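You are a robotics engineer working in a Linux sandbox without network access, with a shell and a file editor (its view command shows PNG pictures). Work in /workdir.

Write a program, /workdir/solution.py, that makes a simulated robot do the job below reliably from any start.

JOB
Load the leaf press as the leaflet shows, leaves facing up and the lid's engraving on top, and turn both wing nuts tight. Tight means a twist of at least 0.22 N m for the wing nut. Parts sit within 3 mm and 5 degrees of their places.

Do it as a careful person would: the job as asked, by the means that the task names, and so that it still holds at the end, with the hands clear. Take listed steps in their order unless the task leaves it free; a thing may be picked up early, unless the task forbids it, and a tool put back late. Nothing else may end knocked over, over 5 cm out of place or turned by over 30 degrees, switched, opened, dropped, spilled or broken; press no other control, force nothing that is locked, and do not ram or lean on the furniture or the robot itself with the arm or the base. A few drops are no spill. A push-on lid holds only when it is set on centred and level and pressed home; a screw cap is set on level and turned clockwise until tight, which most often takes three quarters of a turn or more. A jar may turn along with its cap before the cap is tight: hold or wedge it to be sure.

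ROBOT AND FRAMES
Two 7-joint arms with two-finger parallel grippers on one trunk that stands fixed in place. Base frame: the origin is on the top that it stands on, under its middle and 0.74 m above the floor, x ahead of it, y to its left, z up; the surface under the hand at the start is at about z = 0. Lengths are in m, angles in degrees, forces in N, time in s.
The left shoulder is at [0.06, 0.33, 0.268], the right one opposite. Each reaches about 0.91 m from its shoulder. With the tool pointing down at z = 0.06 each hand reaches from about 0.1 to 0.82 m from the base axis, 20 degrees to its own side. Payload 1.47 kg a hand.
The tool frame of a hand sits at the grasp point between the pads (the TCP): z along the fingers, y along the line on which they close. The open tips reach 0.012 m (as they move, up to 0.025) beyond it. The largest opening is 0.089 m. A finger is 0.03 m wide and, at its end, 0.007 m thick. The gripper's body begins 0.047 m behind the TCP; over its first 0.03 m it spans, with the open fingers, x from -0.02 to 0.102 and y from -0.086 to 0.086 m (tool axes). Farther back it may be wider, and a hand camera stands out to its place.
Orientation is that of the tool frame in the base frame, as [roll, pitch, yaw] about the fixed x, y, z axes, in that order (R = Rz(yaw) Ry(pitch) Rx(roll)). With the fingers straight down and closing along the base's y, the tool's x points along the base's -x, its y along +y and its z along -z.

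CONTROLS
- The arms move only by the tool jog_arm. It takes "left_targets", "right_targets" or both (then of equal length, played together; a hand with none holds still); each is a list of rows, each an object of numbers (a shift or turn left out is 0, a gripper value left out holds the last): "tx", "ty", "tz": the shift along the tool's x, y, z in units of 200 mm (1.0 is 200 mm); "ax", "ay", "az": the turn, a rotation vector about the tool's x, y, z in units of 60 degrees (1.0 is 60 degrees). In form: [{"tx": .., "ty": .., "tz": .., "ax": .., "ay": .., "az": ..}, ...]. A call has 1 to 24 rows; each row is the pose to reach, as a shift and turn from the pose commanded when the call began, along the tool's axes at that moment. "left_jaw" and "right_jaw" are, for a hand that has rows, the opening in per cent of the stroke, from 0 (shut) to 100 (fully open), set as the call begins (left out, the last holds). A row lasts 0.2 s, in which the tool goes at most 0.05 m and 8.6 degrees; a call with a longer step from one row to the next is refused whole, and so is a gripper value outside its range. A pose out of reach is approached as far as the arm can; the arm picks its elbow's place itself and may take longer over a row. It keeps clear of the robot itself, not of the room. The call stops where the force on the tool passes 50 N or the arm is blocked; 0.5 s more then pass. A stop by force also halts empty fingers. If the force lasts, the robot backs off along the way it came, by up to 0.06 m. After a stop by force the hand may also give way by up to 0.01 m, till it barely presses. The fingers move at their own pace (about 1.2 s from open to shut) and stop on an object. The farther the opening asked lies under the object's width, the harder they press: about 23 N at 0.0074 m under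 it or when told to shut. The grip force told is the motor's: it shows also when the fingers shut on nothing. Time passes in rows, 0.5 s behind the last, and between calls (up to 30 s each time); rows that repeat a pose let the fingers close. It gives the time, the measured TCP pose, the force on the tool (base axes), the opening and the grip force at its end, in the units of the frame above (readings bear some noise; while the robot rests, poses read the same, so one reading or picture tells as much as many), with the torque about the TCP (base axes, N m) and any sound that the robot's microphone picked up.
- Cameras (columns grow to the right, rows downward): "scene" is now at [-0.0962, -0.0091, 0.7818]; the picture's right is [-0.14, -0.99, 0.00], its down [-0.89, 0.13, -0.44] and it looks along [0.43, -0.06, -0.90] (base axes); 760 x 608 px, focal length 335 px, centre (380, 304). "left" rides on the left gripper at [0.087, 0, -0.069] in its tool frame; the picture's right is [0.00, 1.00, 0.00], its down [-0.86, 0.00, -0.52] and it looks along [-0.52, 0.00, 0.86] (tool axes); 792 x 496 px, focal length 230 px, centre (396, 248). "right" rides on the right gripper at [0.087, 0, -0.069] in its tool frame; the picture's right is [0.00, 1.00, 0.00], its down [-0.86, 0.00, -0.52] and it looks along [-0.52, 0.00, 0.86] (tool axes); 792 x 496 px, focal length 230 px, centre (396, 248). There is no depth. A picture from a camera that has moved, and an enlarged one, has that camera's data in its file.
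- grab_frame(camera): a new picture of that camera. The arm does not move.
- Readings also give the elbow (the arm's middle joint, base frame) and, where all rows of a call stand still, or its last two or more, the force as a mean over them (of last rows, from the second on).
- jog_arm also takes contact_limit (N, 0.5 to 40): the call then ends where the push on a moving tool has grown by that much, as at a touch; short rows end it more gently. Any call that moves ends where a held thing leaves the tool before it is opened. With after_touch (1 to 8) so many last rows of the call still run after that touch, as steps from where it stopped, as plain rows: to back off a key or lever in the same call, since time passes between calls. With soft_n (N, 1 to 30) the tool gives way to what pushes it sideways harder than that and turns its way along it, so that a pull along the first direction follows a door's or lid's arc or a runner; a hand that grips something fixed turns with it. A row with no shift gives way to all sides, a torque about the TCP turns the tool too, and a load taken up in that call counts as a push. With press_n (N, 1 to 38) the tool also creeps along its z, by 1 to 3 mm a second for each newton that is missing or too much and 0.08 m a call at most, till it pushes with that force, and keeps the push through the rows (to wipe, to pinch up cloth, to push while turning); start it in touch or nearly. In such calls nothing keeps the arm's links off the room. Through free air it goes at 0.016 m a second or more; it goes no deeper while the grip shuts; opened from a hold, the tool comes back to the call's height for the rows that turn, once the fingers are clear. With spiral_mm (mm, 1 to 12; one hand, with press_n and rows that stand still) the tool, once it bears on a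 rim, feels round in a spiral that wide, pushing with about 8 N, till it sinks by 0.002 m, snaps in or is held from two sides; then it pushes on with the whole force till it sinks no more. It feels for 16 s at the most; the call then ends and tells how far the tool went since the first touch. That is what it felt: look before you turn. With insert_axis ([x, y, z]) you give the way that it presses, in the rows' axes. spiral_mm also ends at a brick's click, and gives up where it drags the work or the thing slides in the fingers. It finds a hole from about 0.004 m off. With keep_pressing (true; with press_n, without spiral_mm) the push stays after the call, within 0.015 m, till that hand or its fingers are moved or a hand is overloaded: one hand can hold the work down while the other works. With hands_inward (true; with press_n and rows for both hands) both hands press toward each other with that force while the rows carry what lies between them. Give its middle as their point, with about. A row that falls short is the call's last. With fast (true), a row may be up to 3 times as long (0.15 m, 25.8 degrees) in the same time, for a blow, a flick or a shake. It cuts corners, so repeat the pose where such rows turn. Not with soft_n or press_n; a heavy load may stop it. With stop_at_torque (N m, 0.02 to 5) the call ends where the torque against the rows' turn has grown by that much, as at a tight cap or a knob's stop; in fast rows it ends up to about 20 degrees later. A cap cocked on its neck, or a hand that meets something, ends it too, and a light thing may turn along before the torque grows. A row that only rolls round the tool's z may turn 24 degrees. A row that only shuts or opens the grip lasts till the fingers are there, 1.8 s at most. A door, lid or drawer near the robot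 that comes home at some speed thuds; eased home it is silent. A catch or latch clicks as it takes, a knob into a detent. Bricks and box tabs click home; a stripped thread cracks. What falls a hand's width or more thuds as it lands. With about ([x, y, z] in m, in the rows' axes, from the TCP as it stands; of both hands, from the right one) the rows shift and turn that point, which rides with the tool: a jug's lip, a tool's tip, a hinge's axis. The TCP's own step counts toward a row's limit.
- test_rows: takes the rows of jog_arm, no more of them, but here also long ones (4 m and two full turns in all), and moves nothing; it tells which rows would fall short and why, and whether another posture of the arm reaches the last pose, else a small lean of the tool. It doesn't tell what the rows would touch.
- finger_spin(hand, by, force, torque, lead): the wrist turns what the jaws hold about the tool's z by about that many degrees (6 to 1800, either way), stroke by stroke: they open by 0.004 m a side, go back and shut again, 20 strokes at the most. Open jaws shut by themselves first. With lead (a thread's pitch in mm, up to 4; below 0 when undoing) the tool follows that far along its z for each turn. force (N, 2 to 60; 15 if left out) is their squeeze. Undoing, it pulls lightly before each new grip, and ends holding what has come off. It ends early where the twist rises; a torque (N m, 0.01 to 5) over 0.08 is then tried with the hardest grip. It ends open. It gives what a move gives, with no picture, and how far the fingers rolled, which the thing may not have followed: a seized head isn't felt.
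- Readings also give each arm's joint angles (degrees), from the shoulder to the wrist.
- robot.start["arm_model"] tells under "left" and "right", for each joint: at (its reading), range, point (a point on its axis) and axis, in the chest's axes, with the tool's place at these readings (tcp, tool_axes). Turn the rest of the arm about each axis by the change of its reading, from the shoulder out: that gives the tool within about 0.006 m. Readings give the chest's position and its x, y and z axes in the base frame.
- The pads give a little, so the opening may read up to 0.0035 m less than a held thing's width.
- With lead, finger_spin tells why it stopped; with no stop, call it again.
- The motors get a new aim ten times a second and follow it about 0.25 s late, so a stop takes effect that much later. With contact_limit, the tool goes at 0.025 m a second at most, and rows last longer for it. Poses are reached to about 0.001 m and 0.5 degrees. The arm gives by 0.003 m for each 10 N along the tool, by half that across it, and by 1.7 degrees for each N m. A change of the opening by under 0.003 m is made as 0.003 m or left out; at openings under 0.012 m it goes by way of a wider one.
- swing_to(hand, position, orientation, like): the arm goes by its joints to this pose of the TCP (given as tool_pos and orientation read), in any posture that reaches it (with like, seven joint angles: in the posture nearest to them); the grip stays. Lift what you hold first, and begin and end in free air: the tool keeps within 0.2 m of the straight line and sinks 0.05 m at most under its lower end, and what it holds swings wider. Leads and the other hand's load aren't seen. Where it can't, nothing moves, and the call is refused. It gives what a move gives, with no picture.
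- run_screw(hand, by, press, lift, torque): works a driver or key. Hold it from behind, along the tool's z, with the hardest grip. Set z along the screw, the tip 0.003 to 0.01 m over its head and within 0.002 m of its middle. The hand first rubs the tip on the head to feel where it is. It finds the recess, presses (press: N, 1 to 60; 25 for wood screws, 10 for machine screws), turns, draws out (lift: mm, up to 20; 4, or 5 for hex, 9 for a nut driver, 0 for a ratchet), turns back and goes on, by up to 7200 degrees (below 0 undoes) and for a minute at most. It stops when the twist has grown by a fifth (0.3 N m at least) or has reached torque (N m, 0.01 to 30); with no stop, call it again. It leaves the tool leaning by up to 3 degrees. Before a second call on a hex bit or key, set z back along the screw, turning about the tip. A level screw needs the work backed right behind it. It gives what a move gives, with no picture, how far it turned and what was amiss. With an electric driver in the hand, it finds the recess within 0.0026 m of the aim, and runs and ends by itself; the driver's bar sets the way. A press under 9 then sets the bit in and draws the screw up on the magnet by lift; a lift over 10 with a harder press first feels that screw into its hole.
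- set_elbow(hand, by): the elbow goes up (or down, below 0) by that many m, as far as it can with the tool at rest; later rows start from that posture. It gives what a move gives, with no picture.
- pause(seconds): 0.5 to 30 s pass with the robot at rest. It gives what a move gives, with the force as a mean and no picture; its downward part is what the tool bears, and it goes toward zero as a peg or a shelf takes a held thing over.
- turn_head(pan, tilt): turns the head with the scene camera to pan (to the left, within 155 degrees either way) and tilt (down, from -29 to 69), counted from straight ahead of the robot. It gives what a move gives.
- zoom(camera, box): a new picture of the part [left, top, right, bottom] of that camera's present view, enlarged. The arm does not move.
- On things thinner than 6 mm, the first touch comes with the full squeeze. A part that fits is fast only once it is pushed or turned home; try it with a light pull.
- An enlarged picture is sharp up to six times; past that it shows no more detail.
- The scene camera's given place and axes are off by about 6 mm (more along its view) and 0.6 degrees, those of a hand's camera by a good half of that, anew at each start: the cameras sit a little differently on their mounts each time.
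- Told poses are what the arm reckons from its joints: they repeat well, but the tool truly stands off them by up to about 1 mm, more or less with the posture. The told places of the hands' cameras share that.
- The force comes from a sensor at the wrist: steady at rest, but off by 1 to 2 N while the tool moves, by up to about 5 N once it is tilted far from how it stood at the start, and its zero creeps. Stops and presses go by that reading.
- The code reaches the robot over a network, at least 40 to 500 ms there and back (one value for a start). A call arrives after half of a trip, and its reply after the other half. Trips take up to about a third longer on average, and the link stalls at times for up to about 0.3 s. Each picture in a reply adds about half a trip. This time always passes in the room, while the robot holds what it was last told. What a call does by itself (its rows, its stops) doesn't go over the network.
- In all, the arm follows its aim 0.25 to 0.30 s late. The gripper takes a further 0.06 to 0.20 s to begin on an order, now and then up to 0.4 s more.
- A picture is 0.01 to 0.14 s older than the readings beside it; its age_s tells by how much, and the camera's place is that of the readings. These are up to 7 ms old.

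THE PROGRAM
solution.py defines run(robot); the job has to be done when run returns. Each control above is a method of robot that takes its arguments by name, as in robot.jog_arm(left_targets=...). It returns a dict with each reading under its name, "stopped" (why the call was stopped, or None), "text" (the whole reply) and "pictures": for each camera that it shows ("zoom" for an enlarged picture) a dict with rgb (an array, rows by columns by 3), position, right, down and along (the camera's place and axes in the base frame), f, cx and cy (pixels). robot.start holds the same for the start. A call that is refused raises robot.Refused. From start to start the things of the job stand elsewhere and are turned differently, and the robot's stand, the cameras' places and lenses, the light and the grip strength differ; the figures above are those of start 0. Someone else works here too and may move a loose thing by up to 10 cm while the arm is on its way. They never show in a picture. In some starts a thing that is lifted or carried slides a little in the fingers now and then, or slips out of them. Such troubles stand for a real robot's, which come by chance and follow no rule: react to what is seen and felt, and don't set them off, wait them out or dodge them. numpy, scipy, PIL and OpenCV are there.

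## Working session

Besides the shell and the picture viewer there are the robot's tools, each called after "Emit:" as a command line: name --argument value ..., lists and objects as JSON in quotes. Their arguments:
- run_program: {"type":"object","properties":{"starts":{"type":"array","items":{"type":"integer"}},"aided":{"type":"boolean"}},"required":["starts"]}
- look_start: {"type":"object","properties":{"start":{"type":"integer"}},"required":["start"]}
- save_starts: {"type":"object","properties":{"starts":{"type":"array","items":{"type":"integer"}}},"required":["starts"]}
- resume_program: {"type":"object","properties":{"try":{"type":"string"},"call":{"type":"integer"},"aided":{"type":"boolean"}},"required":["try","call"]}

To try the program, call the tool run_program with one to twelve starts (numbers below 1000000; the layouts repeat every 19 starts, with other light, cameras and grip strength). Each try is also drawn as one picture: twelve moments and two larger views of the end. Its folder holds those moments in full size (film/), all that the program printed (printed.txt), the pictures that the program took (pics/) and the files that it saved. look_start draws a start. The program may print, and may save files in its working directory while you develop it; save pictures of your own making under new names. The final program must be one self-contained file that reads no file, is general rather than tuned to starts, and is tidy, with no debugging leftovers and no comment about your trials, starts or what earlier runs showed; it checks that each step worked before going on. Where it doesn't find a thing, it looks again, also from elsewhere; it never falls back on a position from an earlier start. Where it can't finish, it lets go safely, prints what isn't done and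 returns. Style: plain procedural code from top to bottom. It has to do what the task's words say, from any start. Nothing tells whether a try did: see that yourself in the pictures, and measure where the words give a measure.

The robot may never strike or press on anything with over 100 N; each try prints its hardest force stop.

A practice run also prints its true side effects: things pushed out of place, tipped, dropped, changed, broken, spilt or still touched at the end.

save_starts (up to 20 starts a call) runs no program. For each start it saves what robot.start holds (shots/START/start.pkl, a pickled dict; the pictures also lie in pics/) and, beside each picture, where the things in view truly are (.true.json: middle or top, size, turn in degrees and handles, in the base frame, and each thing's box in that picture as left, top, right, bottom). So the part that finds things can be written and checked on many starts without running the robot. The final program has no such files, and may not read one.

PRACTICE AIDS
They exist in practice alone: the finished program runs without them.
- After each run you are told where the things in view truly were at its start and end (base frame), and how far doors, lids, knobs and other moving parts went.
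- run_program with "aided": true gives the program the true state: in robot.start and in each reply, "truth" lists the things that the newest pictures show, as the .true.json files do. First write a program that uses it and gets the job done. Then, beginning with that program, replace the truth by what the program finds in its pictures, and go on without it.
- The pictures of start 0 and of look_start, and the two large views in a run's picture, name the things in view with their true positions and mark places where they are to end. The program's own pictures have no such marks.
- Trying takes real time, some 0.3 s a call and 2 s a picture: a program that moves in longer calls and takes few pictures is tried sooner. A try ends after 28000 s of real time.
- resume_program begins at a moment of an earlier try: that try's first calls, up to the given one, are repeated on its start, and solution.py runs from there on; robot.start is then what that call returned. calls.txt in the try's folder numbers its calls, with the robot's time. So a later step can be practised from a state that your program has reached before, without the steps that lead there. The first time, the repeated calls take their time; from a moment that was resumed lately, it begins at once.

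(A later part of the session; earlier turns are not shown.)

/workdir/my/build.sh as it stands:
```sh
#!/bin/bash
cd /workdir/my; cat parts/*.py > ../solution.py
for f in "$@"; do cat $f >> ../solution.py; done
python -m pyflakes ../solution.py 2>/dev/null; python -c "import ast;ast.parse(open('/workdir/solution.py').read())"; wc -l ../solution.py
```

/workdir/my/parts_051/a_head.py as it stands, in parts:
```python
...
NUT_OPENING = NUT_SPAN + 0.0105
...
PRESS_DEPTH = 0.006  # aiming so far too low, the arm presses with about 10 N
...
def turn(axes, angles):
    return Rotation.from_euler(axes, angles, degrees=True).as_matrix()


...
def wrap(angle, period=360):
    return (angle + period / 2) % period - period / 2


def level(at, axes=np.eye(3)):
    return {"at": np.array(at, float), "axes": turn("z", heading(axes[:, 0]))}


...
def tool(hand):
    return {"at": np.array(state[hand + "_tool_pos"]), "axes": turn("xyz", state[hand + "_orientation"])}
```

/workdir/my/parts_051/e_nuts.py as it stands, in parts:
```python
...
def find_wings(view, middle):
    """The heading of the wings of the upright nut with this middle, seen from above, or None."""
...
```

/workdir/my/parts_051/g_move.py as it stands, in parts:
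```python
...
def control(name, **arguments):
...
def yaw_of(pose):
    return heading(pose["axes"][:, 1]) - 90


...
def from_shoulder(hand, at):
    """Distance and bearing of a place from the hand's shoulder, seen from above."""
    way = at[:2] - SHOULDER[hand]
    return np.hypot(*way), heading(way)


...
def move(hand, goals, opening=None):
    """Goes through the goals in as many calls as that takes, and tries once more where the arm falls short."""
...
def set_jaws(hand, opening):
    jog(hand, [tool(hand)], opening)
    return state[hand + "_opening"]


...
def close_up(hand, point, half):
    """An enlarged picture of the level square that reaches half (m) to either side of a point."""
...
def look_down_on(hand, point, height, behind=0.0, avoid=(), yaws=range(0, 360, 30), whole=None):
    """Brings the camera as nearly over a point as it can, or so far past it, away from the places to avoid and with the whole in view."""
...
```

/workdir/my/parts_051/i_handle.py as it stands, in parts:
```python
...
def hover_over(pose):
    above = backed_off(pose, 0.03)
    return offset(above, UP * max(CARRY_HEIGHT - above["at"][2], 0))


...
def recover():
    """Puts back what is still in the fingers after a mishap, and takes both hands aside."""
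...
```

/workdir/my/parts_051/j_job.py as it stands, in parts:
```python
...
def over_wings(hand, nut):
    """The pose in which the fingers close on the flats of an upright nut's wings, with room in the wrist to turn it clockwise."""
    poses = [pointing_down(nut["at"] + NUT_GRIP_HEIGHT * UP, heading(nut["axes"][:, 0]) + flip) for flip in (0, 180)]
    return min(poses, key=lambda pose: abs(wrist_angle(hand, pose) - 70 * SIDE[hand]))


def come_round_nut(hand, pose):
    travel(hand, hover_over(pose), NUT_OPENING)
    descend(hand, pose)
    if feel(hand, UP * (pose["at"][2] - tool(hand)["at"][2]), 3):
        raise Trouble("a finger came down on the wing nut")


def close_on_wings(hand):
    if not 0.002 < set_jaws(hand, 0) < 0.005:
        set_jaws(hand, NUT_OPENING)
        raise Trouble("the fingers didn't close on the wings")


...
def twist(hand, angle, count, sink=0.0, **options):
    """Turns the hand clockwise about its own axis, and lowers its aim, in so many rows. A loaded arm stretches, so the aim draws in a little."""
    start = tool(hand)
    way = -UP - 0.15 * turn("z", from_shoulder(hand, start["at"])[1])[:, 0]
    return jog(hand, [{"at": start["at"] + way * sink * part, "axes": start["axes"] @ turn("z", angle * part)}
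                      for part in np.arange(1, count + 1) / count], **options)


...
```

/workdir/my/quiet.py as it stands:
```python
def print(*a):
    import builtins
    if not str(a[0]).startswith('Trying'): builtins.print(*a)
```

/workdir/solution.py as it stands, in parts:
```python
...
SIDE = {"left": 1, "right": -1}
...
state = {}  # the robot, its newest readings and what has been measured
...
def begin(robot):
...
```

```bash
cd /workdir/my; sed -n '/^def find(/,/^$/p;/^def loose/,/^$/p;/^def bolt_tips/,/^$/p;/^def examine/,/^$/p;/^def park/,/^$/p;/^def use/,/^$/p;/^def search/,/^$/p' ../solution.py
cat > check.py <<'EOF'


def run(robot):
    pics = {h: robot.grab_frame(camera=h)["pictures"][h] for h in SIDE}
    r = robot.pause(seconds=0.5)
    robot.start = dict(robot.start, **{k: v for k, v in r.items() if k != "pictures"}); robot.start["pictures"] = pics
    import pickle
    robot.start["arm_model"] = robot.start.get("arm_model") or None
    begin(robot)
    state["mishaps"] = 0
EOF
grep -n "arm_model\|chest" ../solution.py
```

```text
def park(hand):
    """Takes the hand aside, high up, and puts the arm into its usual posture."""
    pose = pointing_down([0.3, 0.42, 0.34] if hand == "left" else [0.25, -0.78, 0.3], 90 * SIDE[hand])
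    like = [15, -48, -20, 134, -15, 92, -90] if hand == "left" else [25, -25, -83, 103, -26, 80, -145]
    if np.linalg.norm(tool(hand)["at"] - pose["at"]) < 0.01 and state[hand + "_joint angles"][5] > 0:
        return
    try:
        travel(hand, pose, height=0.15)
    except Trouble:
        if tool(hand)["at"][2] < CARRY_HEIGHT - 0.005:
            raise
    for _ in range(5):
        with suppress(Trouble):
            return control("swing_to", hand=hand, position=pose["at"].tolist(), like=like,
                           orientation=Rotation.from_matrix(pose["axes"]).as_euler("xyz", degrees=True).tolist())
    if np.linalg.norm(tool(hand)["at"] - pose["at"]) > 0.01:
        raise OutOfReach(f"the {hand} hand can't be taken aside")

def use(hand):
    """Gets the other hand out of the way, and this one out of a posture with its wrist flipped over."""
    park(other_than(hand))
    if state[hand + "_joint angles"][5] < 0 and not state["held"]:
        park(hand)

def bolt_tips(press):
    return from_local(press, [(end * BOLT_SPACING / 2, 0, BOLT_HEIGHT - THICK["base"]) for end in (-1, 1)])

def loose(kind):
    return [thing for thing in state["things"] if thing["kind"] == kind]

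def find(kind):
    """The loose things of a kind, of which there has to be one."""
    if not loose(kind):
        state["searched"].discard(kind)
    take_stock([kind])
    if not loose(kind):
        raise Trouble(f"can't find the {kind}")
    return loose(kind)

def examine(thing, hand=None):
    """Measures a thing's pose from close by, with the other hand if this one gets no view. A thing that isn't there is forgotten."""
    measure = {"base": examine_press, "washer": examine_washer, "nut": examine_nut}.get(thing["kind"], examine_plate)
    hand = hand or hands_for(thing["at"])[0]
    try:
        measure(hand, thing)
    except OutOfReach:
        measure(other_than(hand), thing)

def examine_plate(hand, plate):
    floors = [0, BOARD_TOP, RISER_TOP] + [stack_top()["at"][2] for press in loose("base") if gap_to(press, plate["at"]) == 0]
    found = plate_in_view(hand, plate, THICK[plate["kind"]] + np.array(floors))
    if found is None:
        raise lost(plate)
    plate.update(found)

def examine_press(hand, press):
    """Finds the press by the outline of its top plate, and exactly by the tips of its free bolts."""
    heights, on_board = THICK["base"] + state["stack"] + np.array([0, BOARD_TOP]), floor_height(press["at"]) > 0
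    yaws = [90 * SIDE[hand] + change for change in (0, -45, 45)] if on_board else range(0, 360, 30)
    top = plate_in_view(hand, dict(press, at=np.r_[press["at"][:2], heights[int(on_board)]]), heights, yaws)
    if top is not None:
        press.update(at=top["at"] - state["stack"] * top["axes"][:, 2], axes=top["axes"] @ turn("z", 180 * (top["axes"][1, 0] < 0)))
    elif "seen_by" not in press:
        raise lost(press)
    tips, free = bolt_tips(press), [end for end in (0, 1) if end not in state["nuts_on"]]
    found = {end: find_bolt(close_up(hand, tips[end], 0.012), tips[end], 0.004, 0.07) for end in free}
    found = {end: bolt_from_above(hand, tips[end]) if tip is None else tip for end, tip in found.items()}
    seen = [end for end, tip in found.items() if tip is not None]
    if len(seen) < (max(len(free), 1) if top is None else state["top"] in ("base", "felt")):
        raise lost(press)
    if len(seen) == 2:
        if abs(np.linalg.norm(found[1] - found[0]) - BOLT_SPACING) > 0.003:
            raise lost(press)
        press["axes"] = turn("z", heading(found[1] - found[0]) - heading(tips[1] - tips[0])) @ press["axes"]
    if seen:
        press["at"] = press["at"] + np.mean([found[end] - bolt_tips(press)[end] for end in seen], 0)
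    press["seen_by"] = hand

def examine_washer(hand, washer):
    pegs = from_local(state["board"], [(-0.095, y, 0.009) for y in (-0.026, 0.026)])
    on_peg = np.hypot(*(pegs - washer["at"])[:, :2].T).min() < 0.012
    floor = stack_top()["at"][2] if washer["at"][2] > 0.045 else pegs[0, 2] if on_peg else floor_height(washer["at"])
    found = washer_in_view(hand, np.r_[washer["at"][:2], floor + WASHER_THICK])
    if found is None:
        raise lost(washer)
    washer.update(found)

def examine_nut(hand, nut):
    """Looks at a nut's place from three sides."""
    floors = floor_height(grid(nut["at"], 0.022, 0.022)) if nut["at"][2] < 0.045 else stack_top()["at"][2:]
    place, views = np.r_[nut["at"][:2], floors.mean() + 0.007], []
    for _ in range(3):
        look_down_on(hand, place, 0.25, avoid=[camera(view)["at"] for view in views])
        views.append(close_up(hand, place, 0.04))
    found = fit_nut(views, place, (floors.min(), floors.max()))
    taken = any(np.linalg.norm(other["at"] - found["at"]) < 0.012 for other in state["things"] if other is not nut)
    if taken or found["score"] < 35:
        raise lost(nut)
    nut.update(found)

def search_pattern(pose):
    """The pose itself, then poses a little beside it."""
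    shifts = sorted(((x, y) for x in range(-3, 4) for y in range(-1, 2)), key=lambda shift: np.hypot(shift[0], 1.2 * shift[1]))
    return [offset(pose, turn("z", yaw_of(pose)) @ [0.001 * x, 0.001 * y, 0]) for x, y in shifts[:17]]
```

```bash
cd /workdir/my; cat > check.py <<'EOF'


def run(robot):
    pics = {h: robot.grab_frame(camera=h)["pictures"][h] for h in SIDE}
    r = robot.pause(seconds=0.5)
    class R:
        Refused = robot.Refused
        start = dict(r, pictures=pics)
        def __getattr__(s, n): return getattr(robot, n)
    begin(R())
    state["mishaps"] = 0
    state["board"] = level(np.array([0.347, -0.283, 0.011]))
    state["leaflet"] = level(np.array([0.62, -0.283, 0]))
    for at, yaw in NUTS:
        at = np.array(at)
        hand = "left" if from_shoulder("left", at)[0] < 0.69 else "right"
        look_down_on(hand, at, 0.15)
        view = close_up(hand, at, 0.03)
        print(hand, "wings", find_wings(view, at), "true", yaw)
        come_round_nut(hand, over_wings(hand, {"at": at, "axes": turn("z", yaw)}))
        t0 = state[hand + "_wrist_torque"][2]
        close_on_wings(hand)
        y0 = yaw_of(tool(hand))
        twist(hand, 0, 2, 4 * PRESS_DEPTH)
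        for _ in range(20):
            twist(hand, 1.0, 2)
            t = control("pause", seconds=0.5)[hand + "_wrist_torque"][2] - t0
            print(f"  turned {wrap(y0 - yaw_of(tool(hand))):.1f} torque {t:.3f}")
            if t > 0.27: break
        twist(hand, 0, 2, -4 * PRESS_DEPTH)
        set_jaws(hand, NUT_OPENING)
        move(hand, [hover_over(tool(hand))])
        look_down_on(hand, at, 0.15)
        print(hand, "wings after", find_wings(close_up(hand, at, 0.03), at))
    recover()
NUTS = [((0.362, -0.352, 0.076), 37), ((0.379, -0.213, 0.076), -16)]
EOF
./build.sh check.py
```

```text
2133 ../solution.py
```

Emit:
resume_program --try "051_start150" --call 975

```text
start 150: the program ran to its end; ended at 1648 s after 49 calls; force stops 0; side effects: none; picture: runs/052_start150/film.png
truly, at the start (base frame, m): press base middle [0.4, -0.261, 0.041], turned -45.0 degrees; felt pad middle [0.443, -0.07, 0.024], turned -89.0 degrees; red leaf blotter middle [0.349, -0.495, 0.024], turned -89.0 degrees; yellow leaf blotter middle [0.247, -0.072, 0.024], turned -89.0 degrees; green leaf blotter middle [0.447, -0.494, 0.024], turned -89.0 degrees; felt pad middle [0.251, -0.496, 0.024], turned -89.0 degrees; press lid middle [0.345, -0.071, 0.027], turned -89.0 degrees; steel washer middle [0.252, -0.258, 0.02], turned -89.0 degrees; steel washer middle [0.252, -0.31, 0.02], turned -89.0 degrees; wing nut middle [0.144, -0.451, 0.007], turned 143.0 degrees; wing nut middle [0.143, -0.515, 0.007], turned -30.0 degrees; letter n block middle [0.4, 0.068, 0.021], turned -84.0 degrees; letter y block middle [0.325, 0.068, 0.021], turned -84.0 degrees; letter h block middle [0.25, 0.068, 0.021], turned -95.0 degrees; letter o block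 middle [0.4, 0.13, 0.021], turned -95.0 degrees; green leaf block middle [0.325, 0.13, 0.021], turned -84.0 degrees
truly, at the end (base frame, m): press base middle [0.369, -0.281, 0.041], turned -100.0 degrees; felt pad middle [0.368, -0.281, 0.048], turned -100.0 degrees; red leaf blotter middle [0.369, -0.282, 0.032], turned 80.0 degrees; yellow leaf blotter middle [0.369, -0.281, 0.037], turned -100.0 degrees; green leaf blotter middle [0.369, -0.281, 0.042], turned 80.0 degrees; felt pad middle [0.368, -0.282, 0.027], turned 80.0 degrees; press lid middle [0.368, -0.281, 0.057], turned -100.0 degrees; steel washer middle [0.357, -0.351, 0.065], turned 144.0 degrees; steel washer middle [0.381, -0.213, 0.065], turned -72.0 degrees; wing nut middle [0.356, -0.35, 0.076], turned 34.0 degrees; wing nut middle [0.381, -0.212, 0.076], turned -19.0 degrees; letter a block middle [0.325, 0.39, 0.021], turned -90.0 degrees; thumb nut middle [0.25, 0.39, 0.017], turned 90.0 degrees; letter k block middle [0.4, 0.39, 0.021], turned -95.0 degrees; iron chase middle [0.335, 0.26, 0.023], turned -90.0 degrees; locking bar middle [0.207, 0.26, 0.023], turned 0.0 degrees
right wings 28 true 37
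  turned 0.5 torque 0.230
  turned 1.1 torque 0.480
right wings after 23
left wings 165 true -16
  turned 0.5 torque 0.050
  turned 1.0 torque 0.230
  turned 1.6 torque 0.460
left wings after 159
```

```bash
cd /workdir/my && ./build.sh && cd /workdir && cmp solution.py runs/051_start160/solution.py && echo "identical to tested file"; grep -nE "open\(|pickle|imwrite|truth|aided|\.save\(|np\.load|TODO|debug" solution.py; grep -n "print(" solution.py; head -16 solution.py; grep -niE "#.*(start [0-9]|trial|earlier|run [0-9])" solution.py; cat runs/051_start*/printed.txt | sed 's/stopped in row [0-9]* //' | sort | uniq -c
```

```text
2097 ../solution.py
identical to tested file
1354:            print(f"The {hand} hand stays where it is: {trouble}.")
2063:            print(f"Trying again: {trouble}.")
2090:            print(f"Stopped: {trouble}. Not done: " + "; ".join(name for name, _, _ in steps[done:]) + ".")
2093:        print("The leaf press is loaded and both wing nuts are tight.")
2097:        print(f"Couldn't get a hand clear: {trouble}.")
"""Load the leaf press as its leaflet shows and turn both wing nuts tight."""
from contextlib import suppress
from itertools import product

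import cv2
import numpy as np
from scipy.ndimage import gaussian_filter, gaussian_filter1d, maximum_filter
from scipy.optimize import least_squares, minimize
from scipy.spatial import KDTree
from scipy.spatial.transform import Rotation

LAYERS = ["felt", "red", "yellow", "green", "felt", "lid"]
THICK = {"base": 0.015, "felt": 0.006, "red": 0.005, "yellow": 0.005, "green": 0.005, "lid": 0.012}
LENGTH, WIDTH = 0.180, 0.054
BOLT_SPACING, BOLT_HEIGHT = 0.140, 0.064
BOARD_LENGTH, BOARD_WIDTH, BOARD_TOP, RISER_TOP = 0.615, 0.300, 0.009, 0.021
     12 The leaf press is loaded and both wing nuts are tight.
      4 Trying again: the fingers missed the nut.
      7 Trying again: the left arm was stopped: (left hand): the held thing left the tool; the commanded pose is now the measured one.
      1 Trying again: the nut isn't where it was.
      1 Trying again: the nut slipped out.
      4 Trying again: the right arm was stopped: (right hand): the held thing left the tool; the commanded pose is now the measured one.
```

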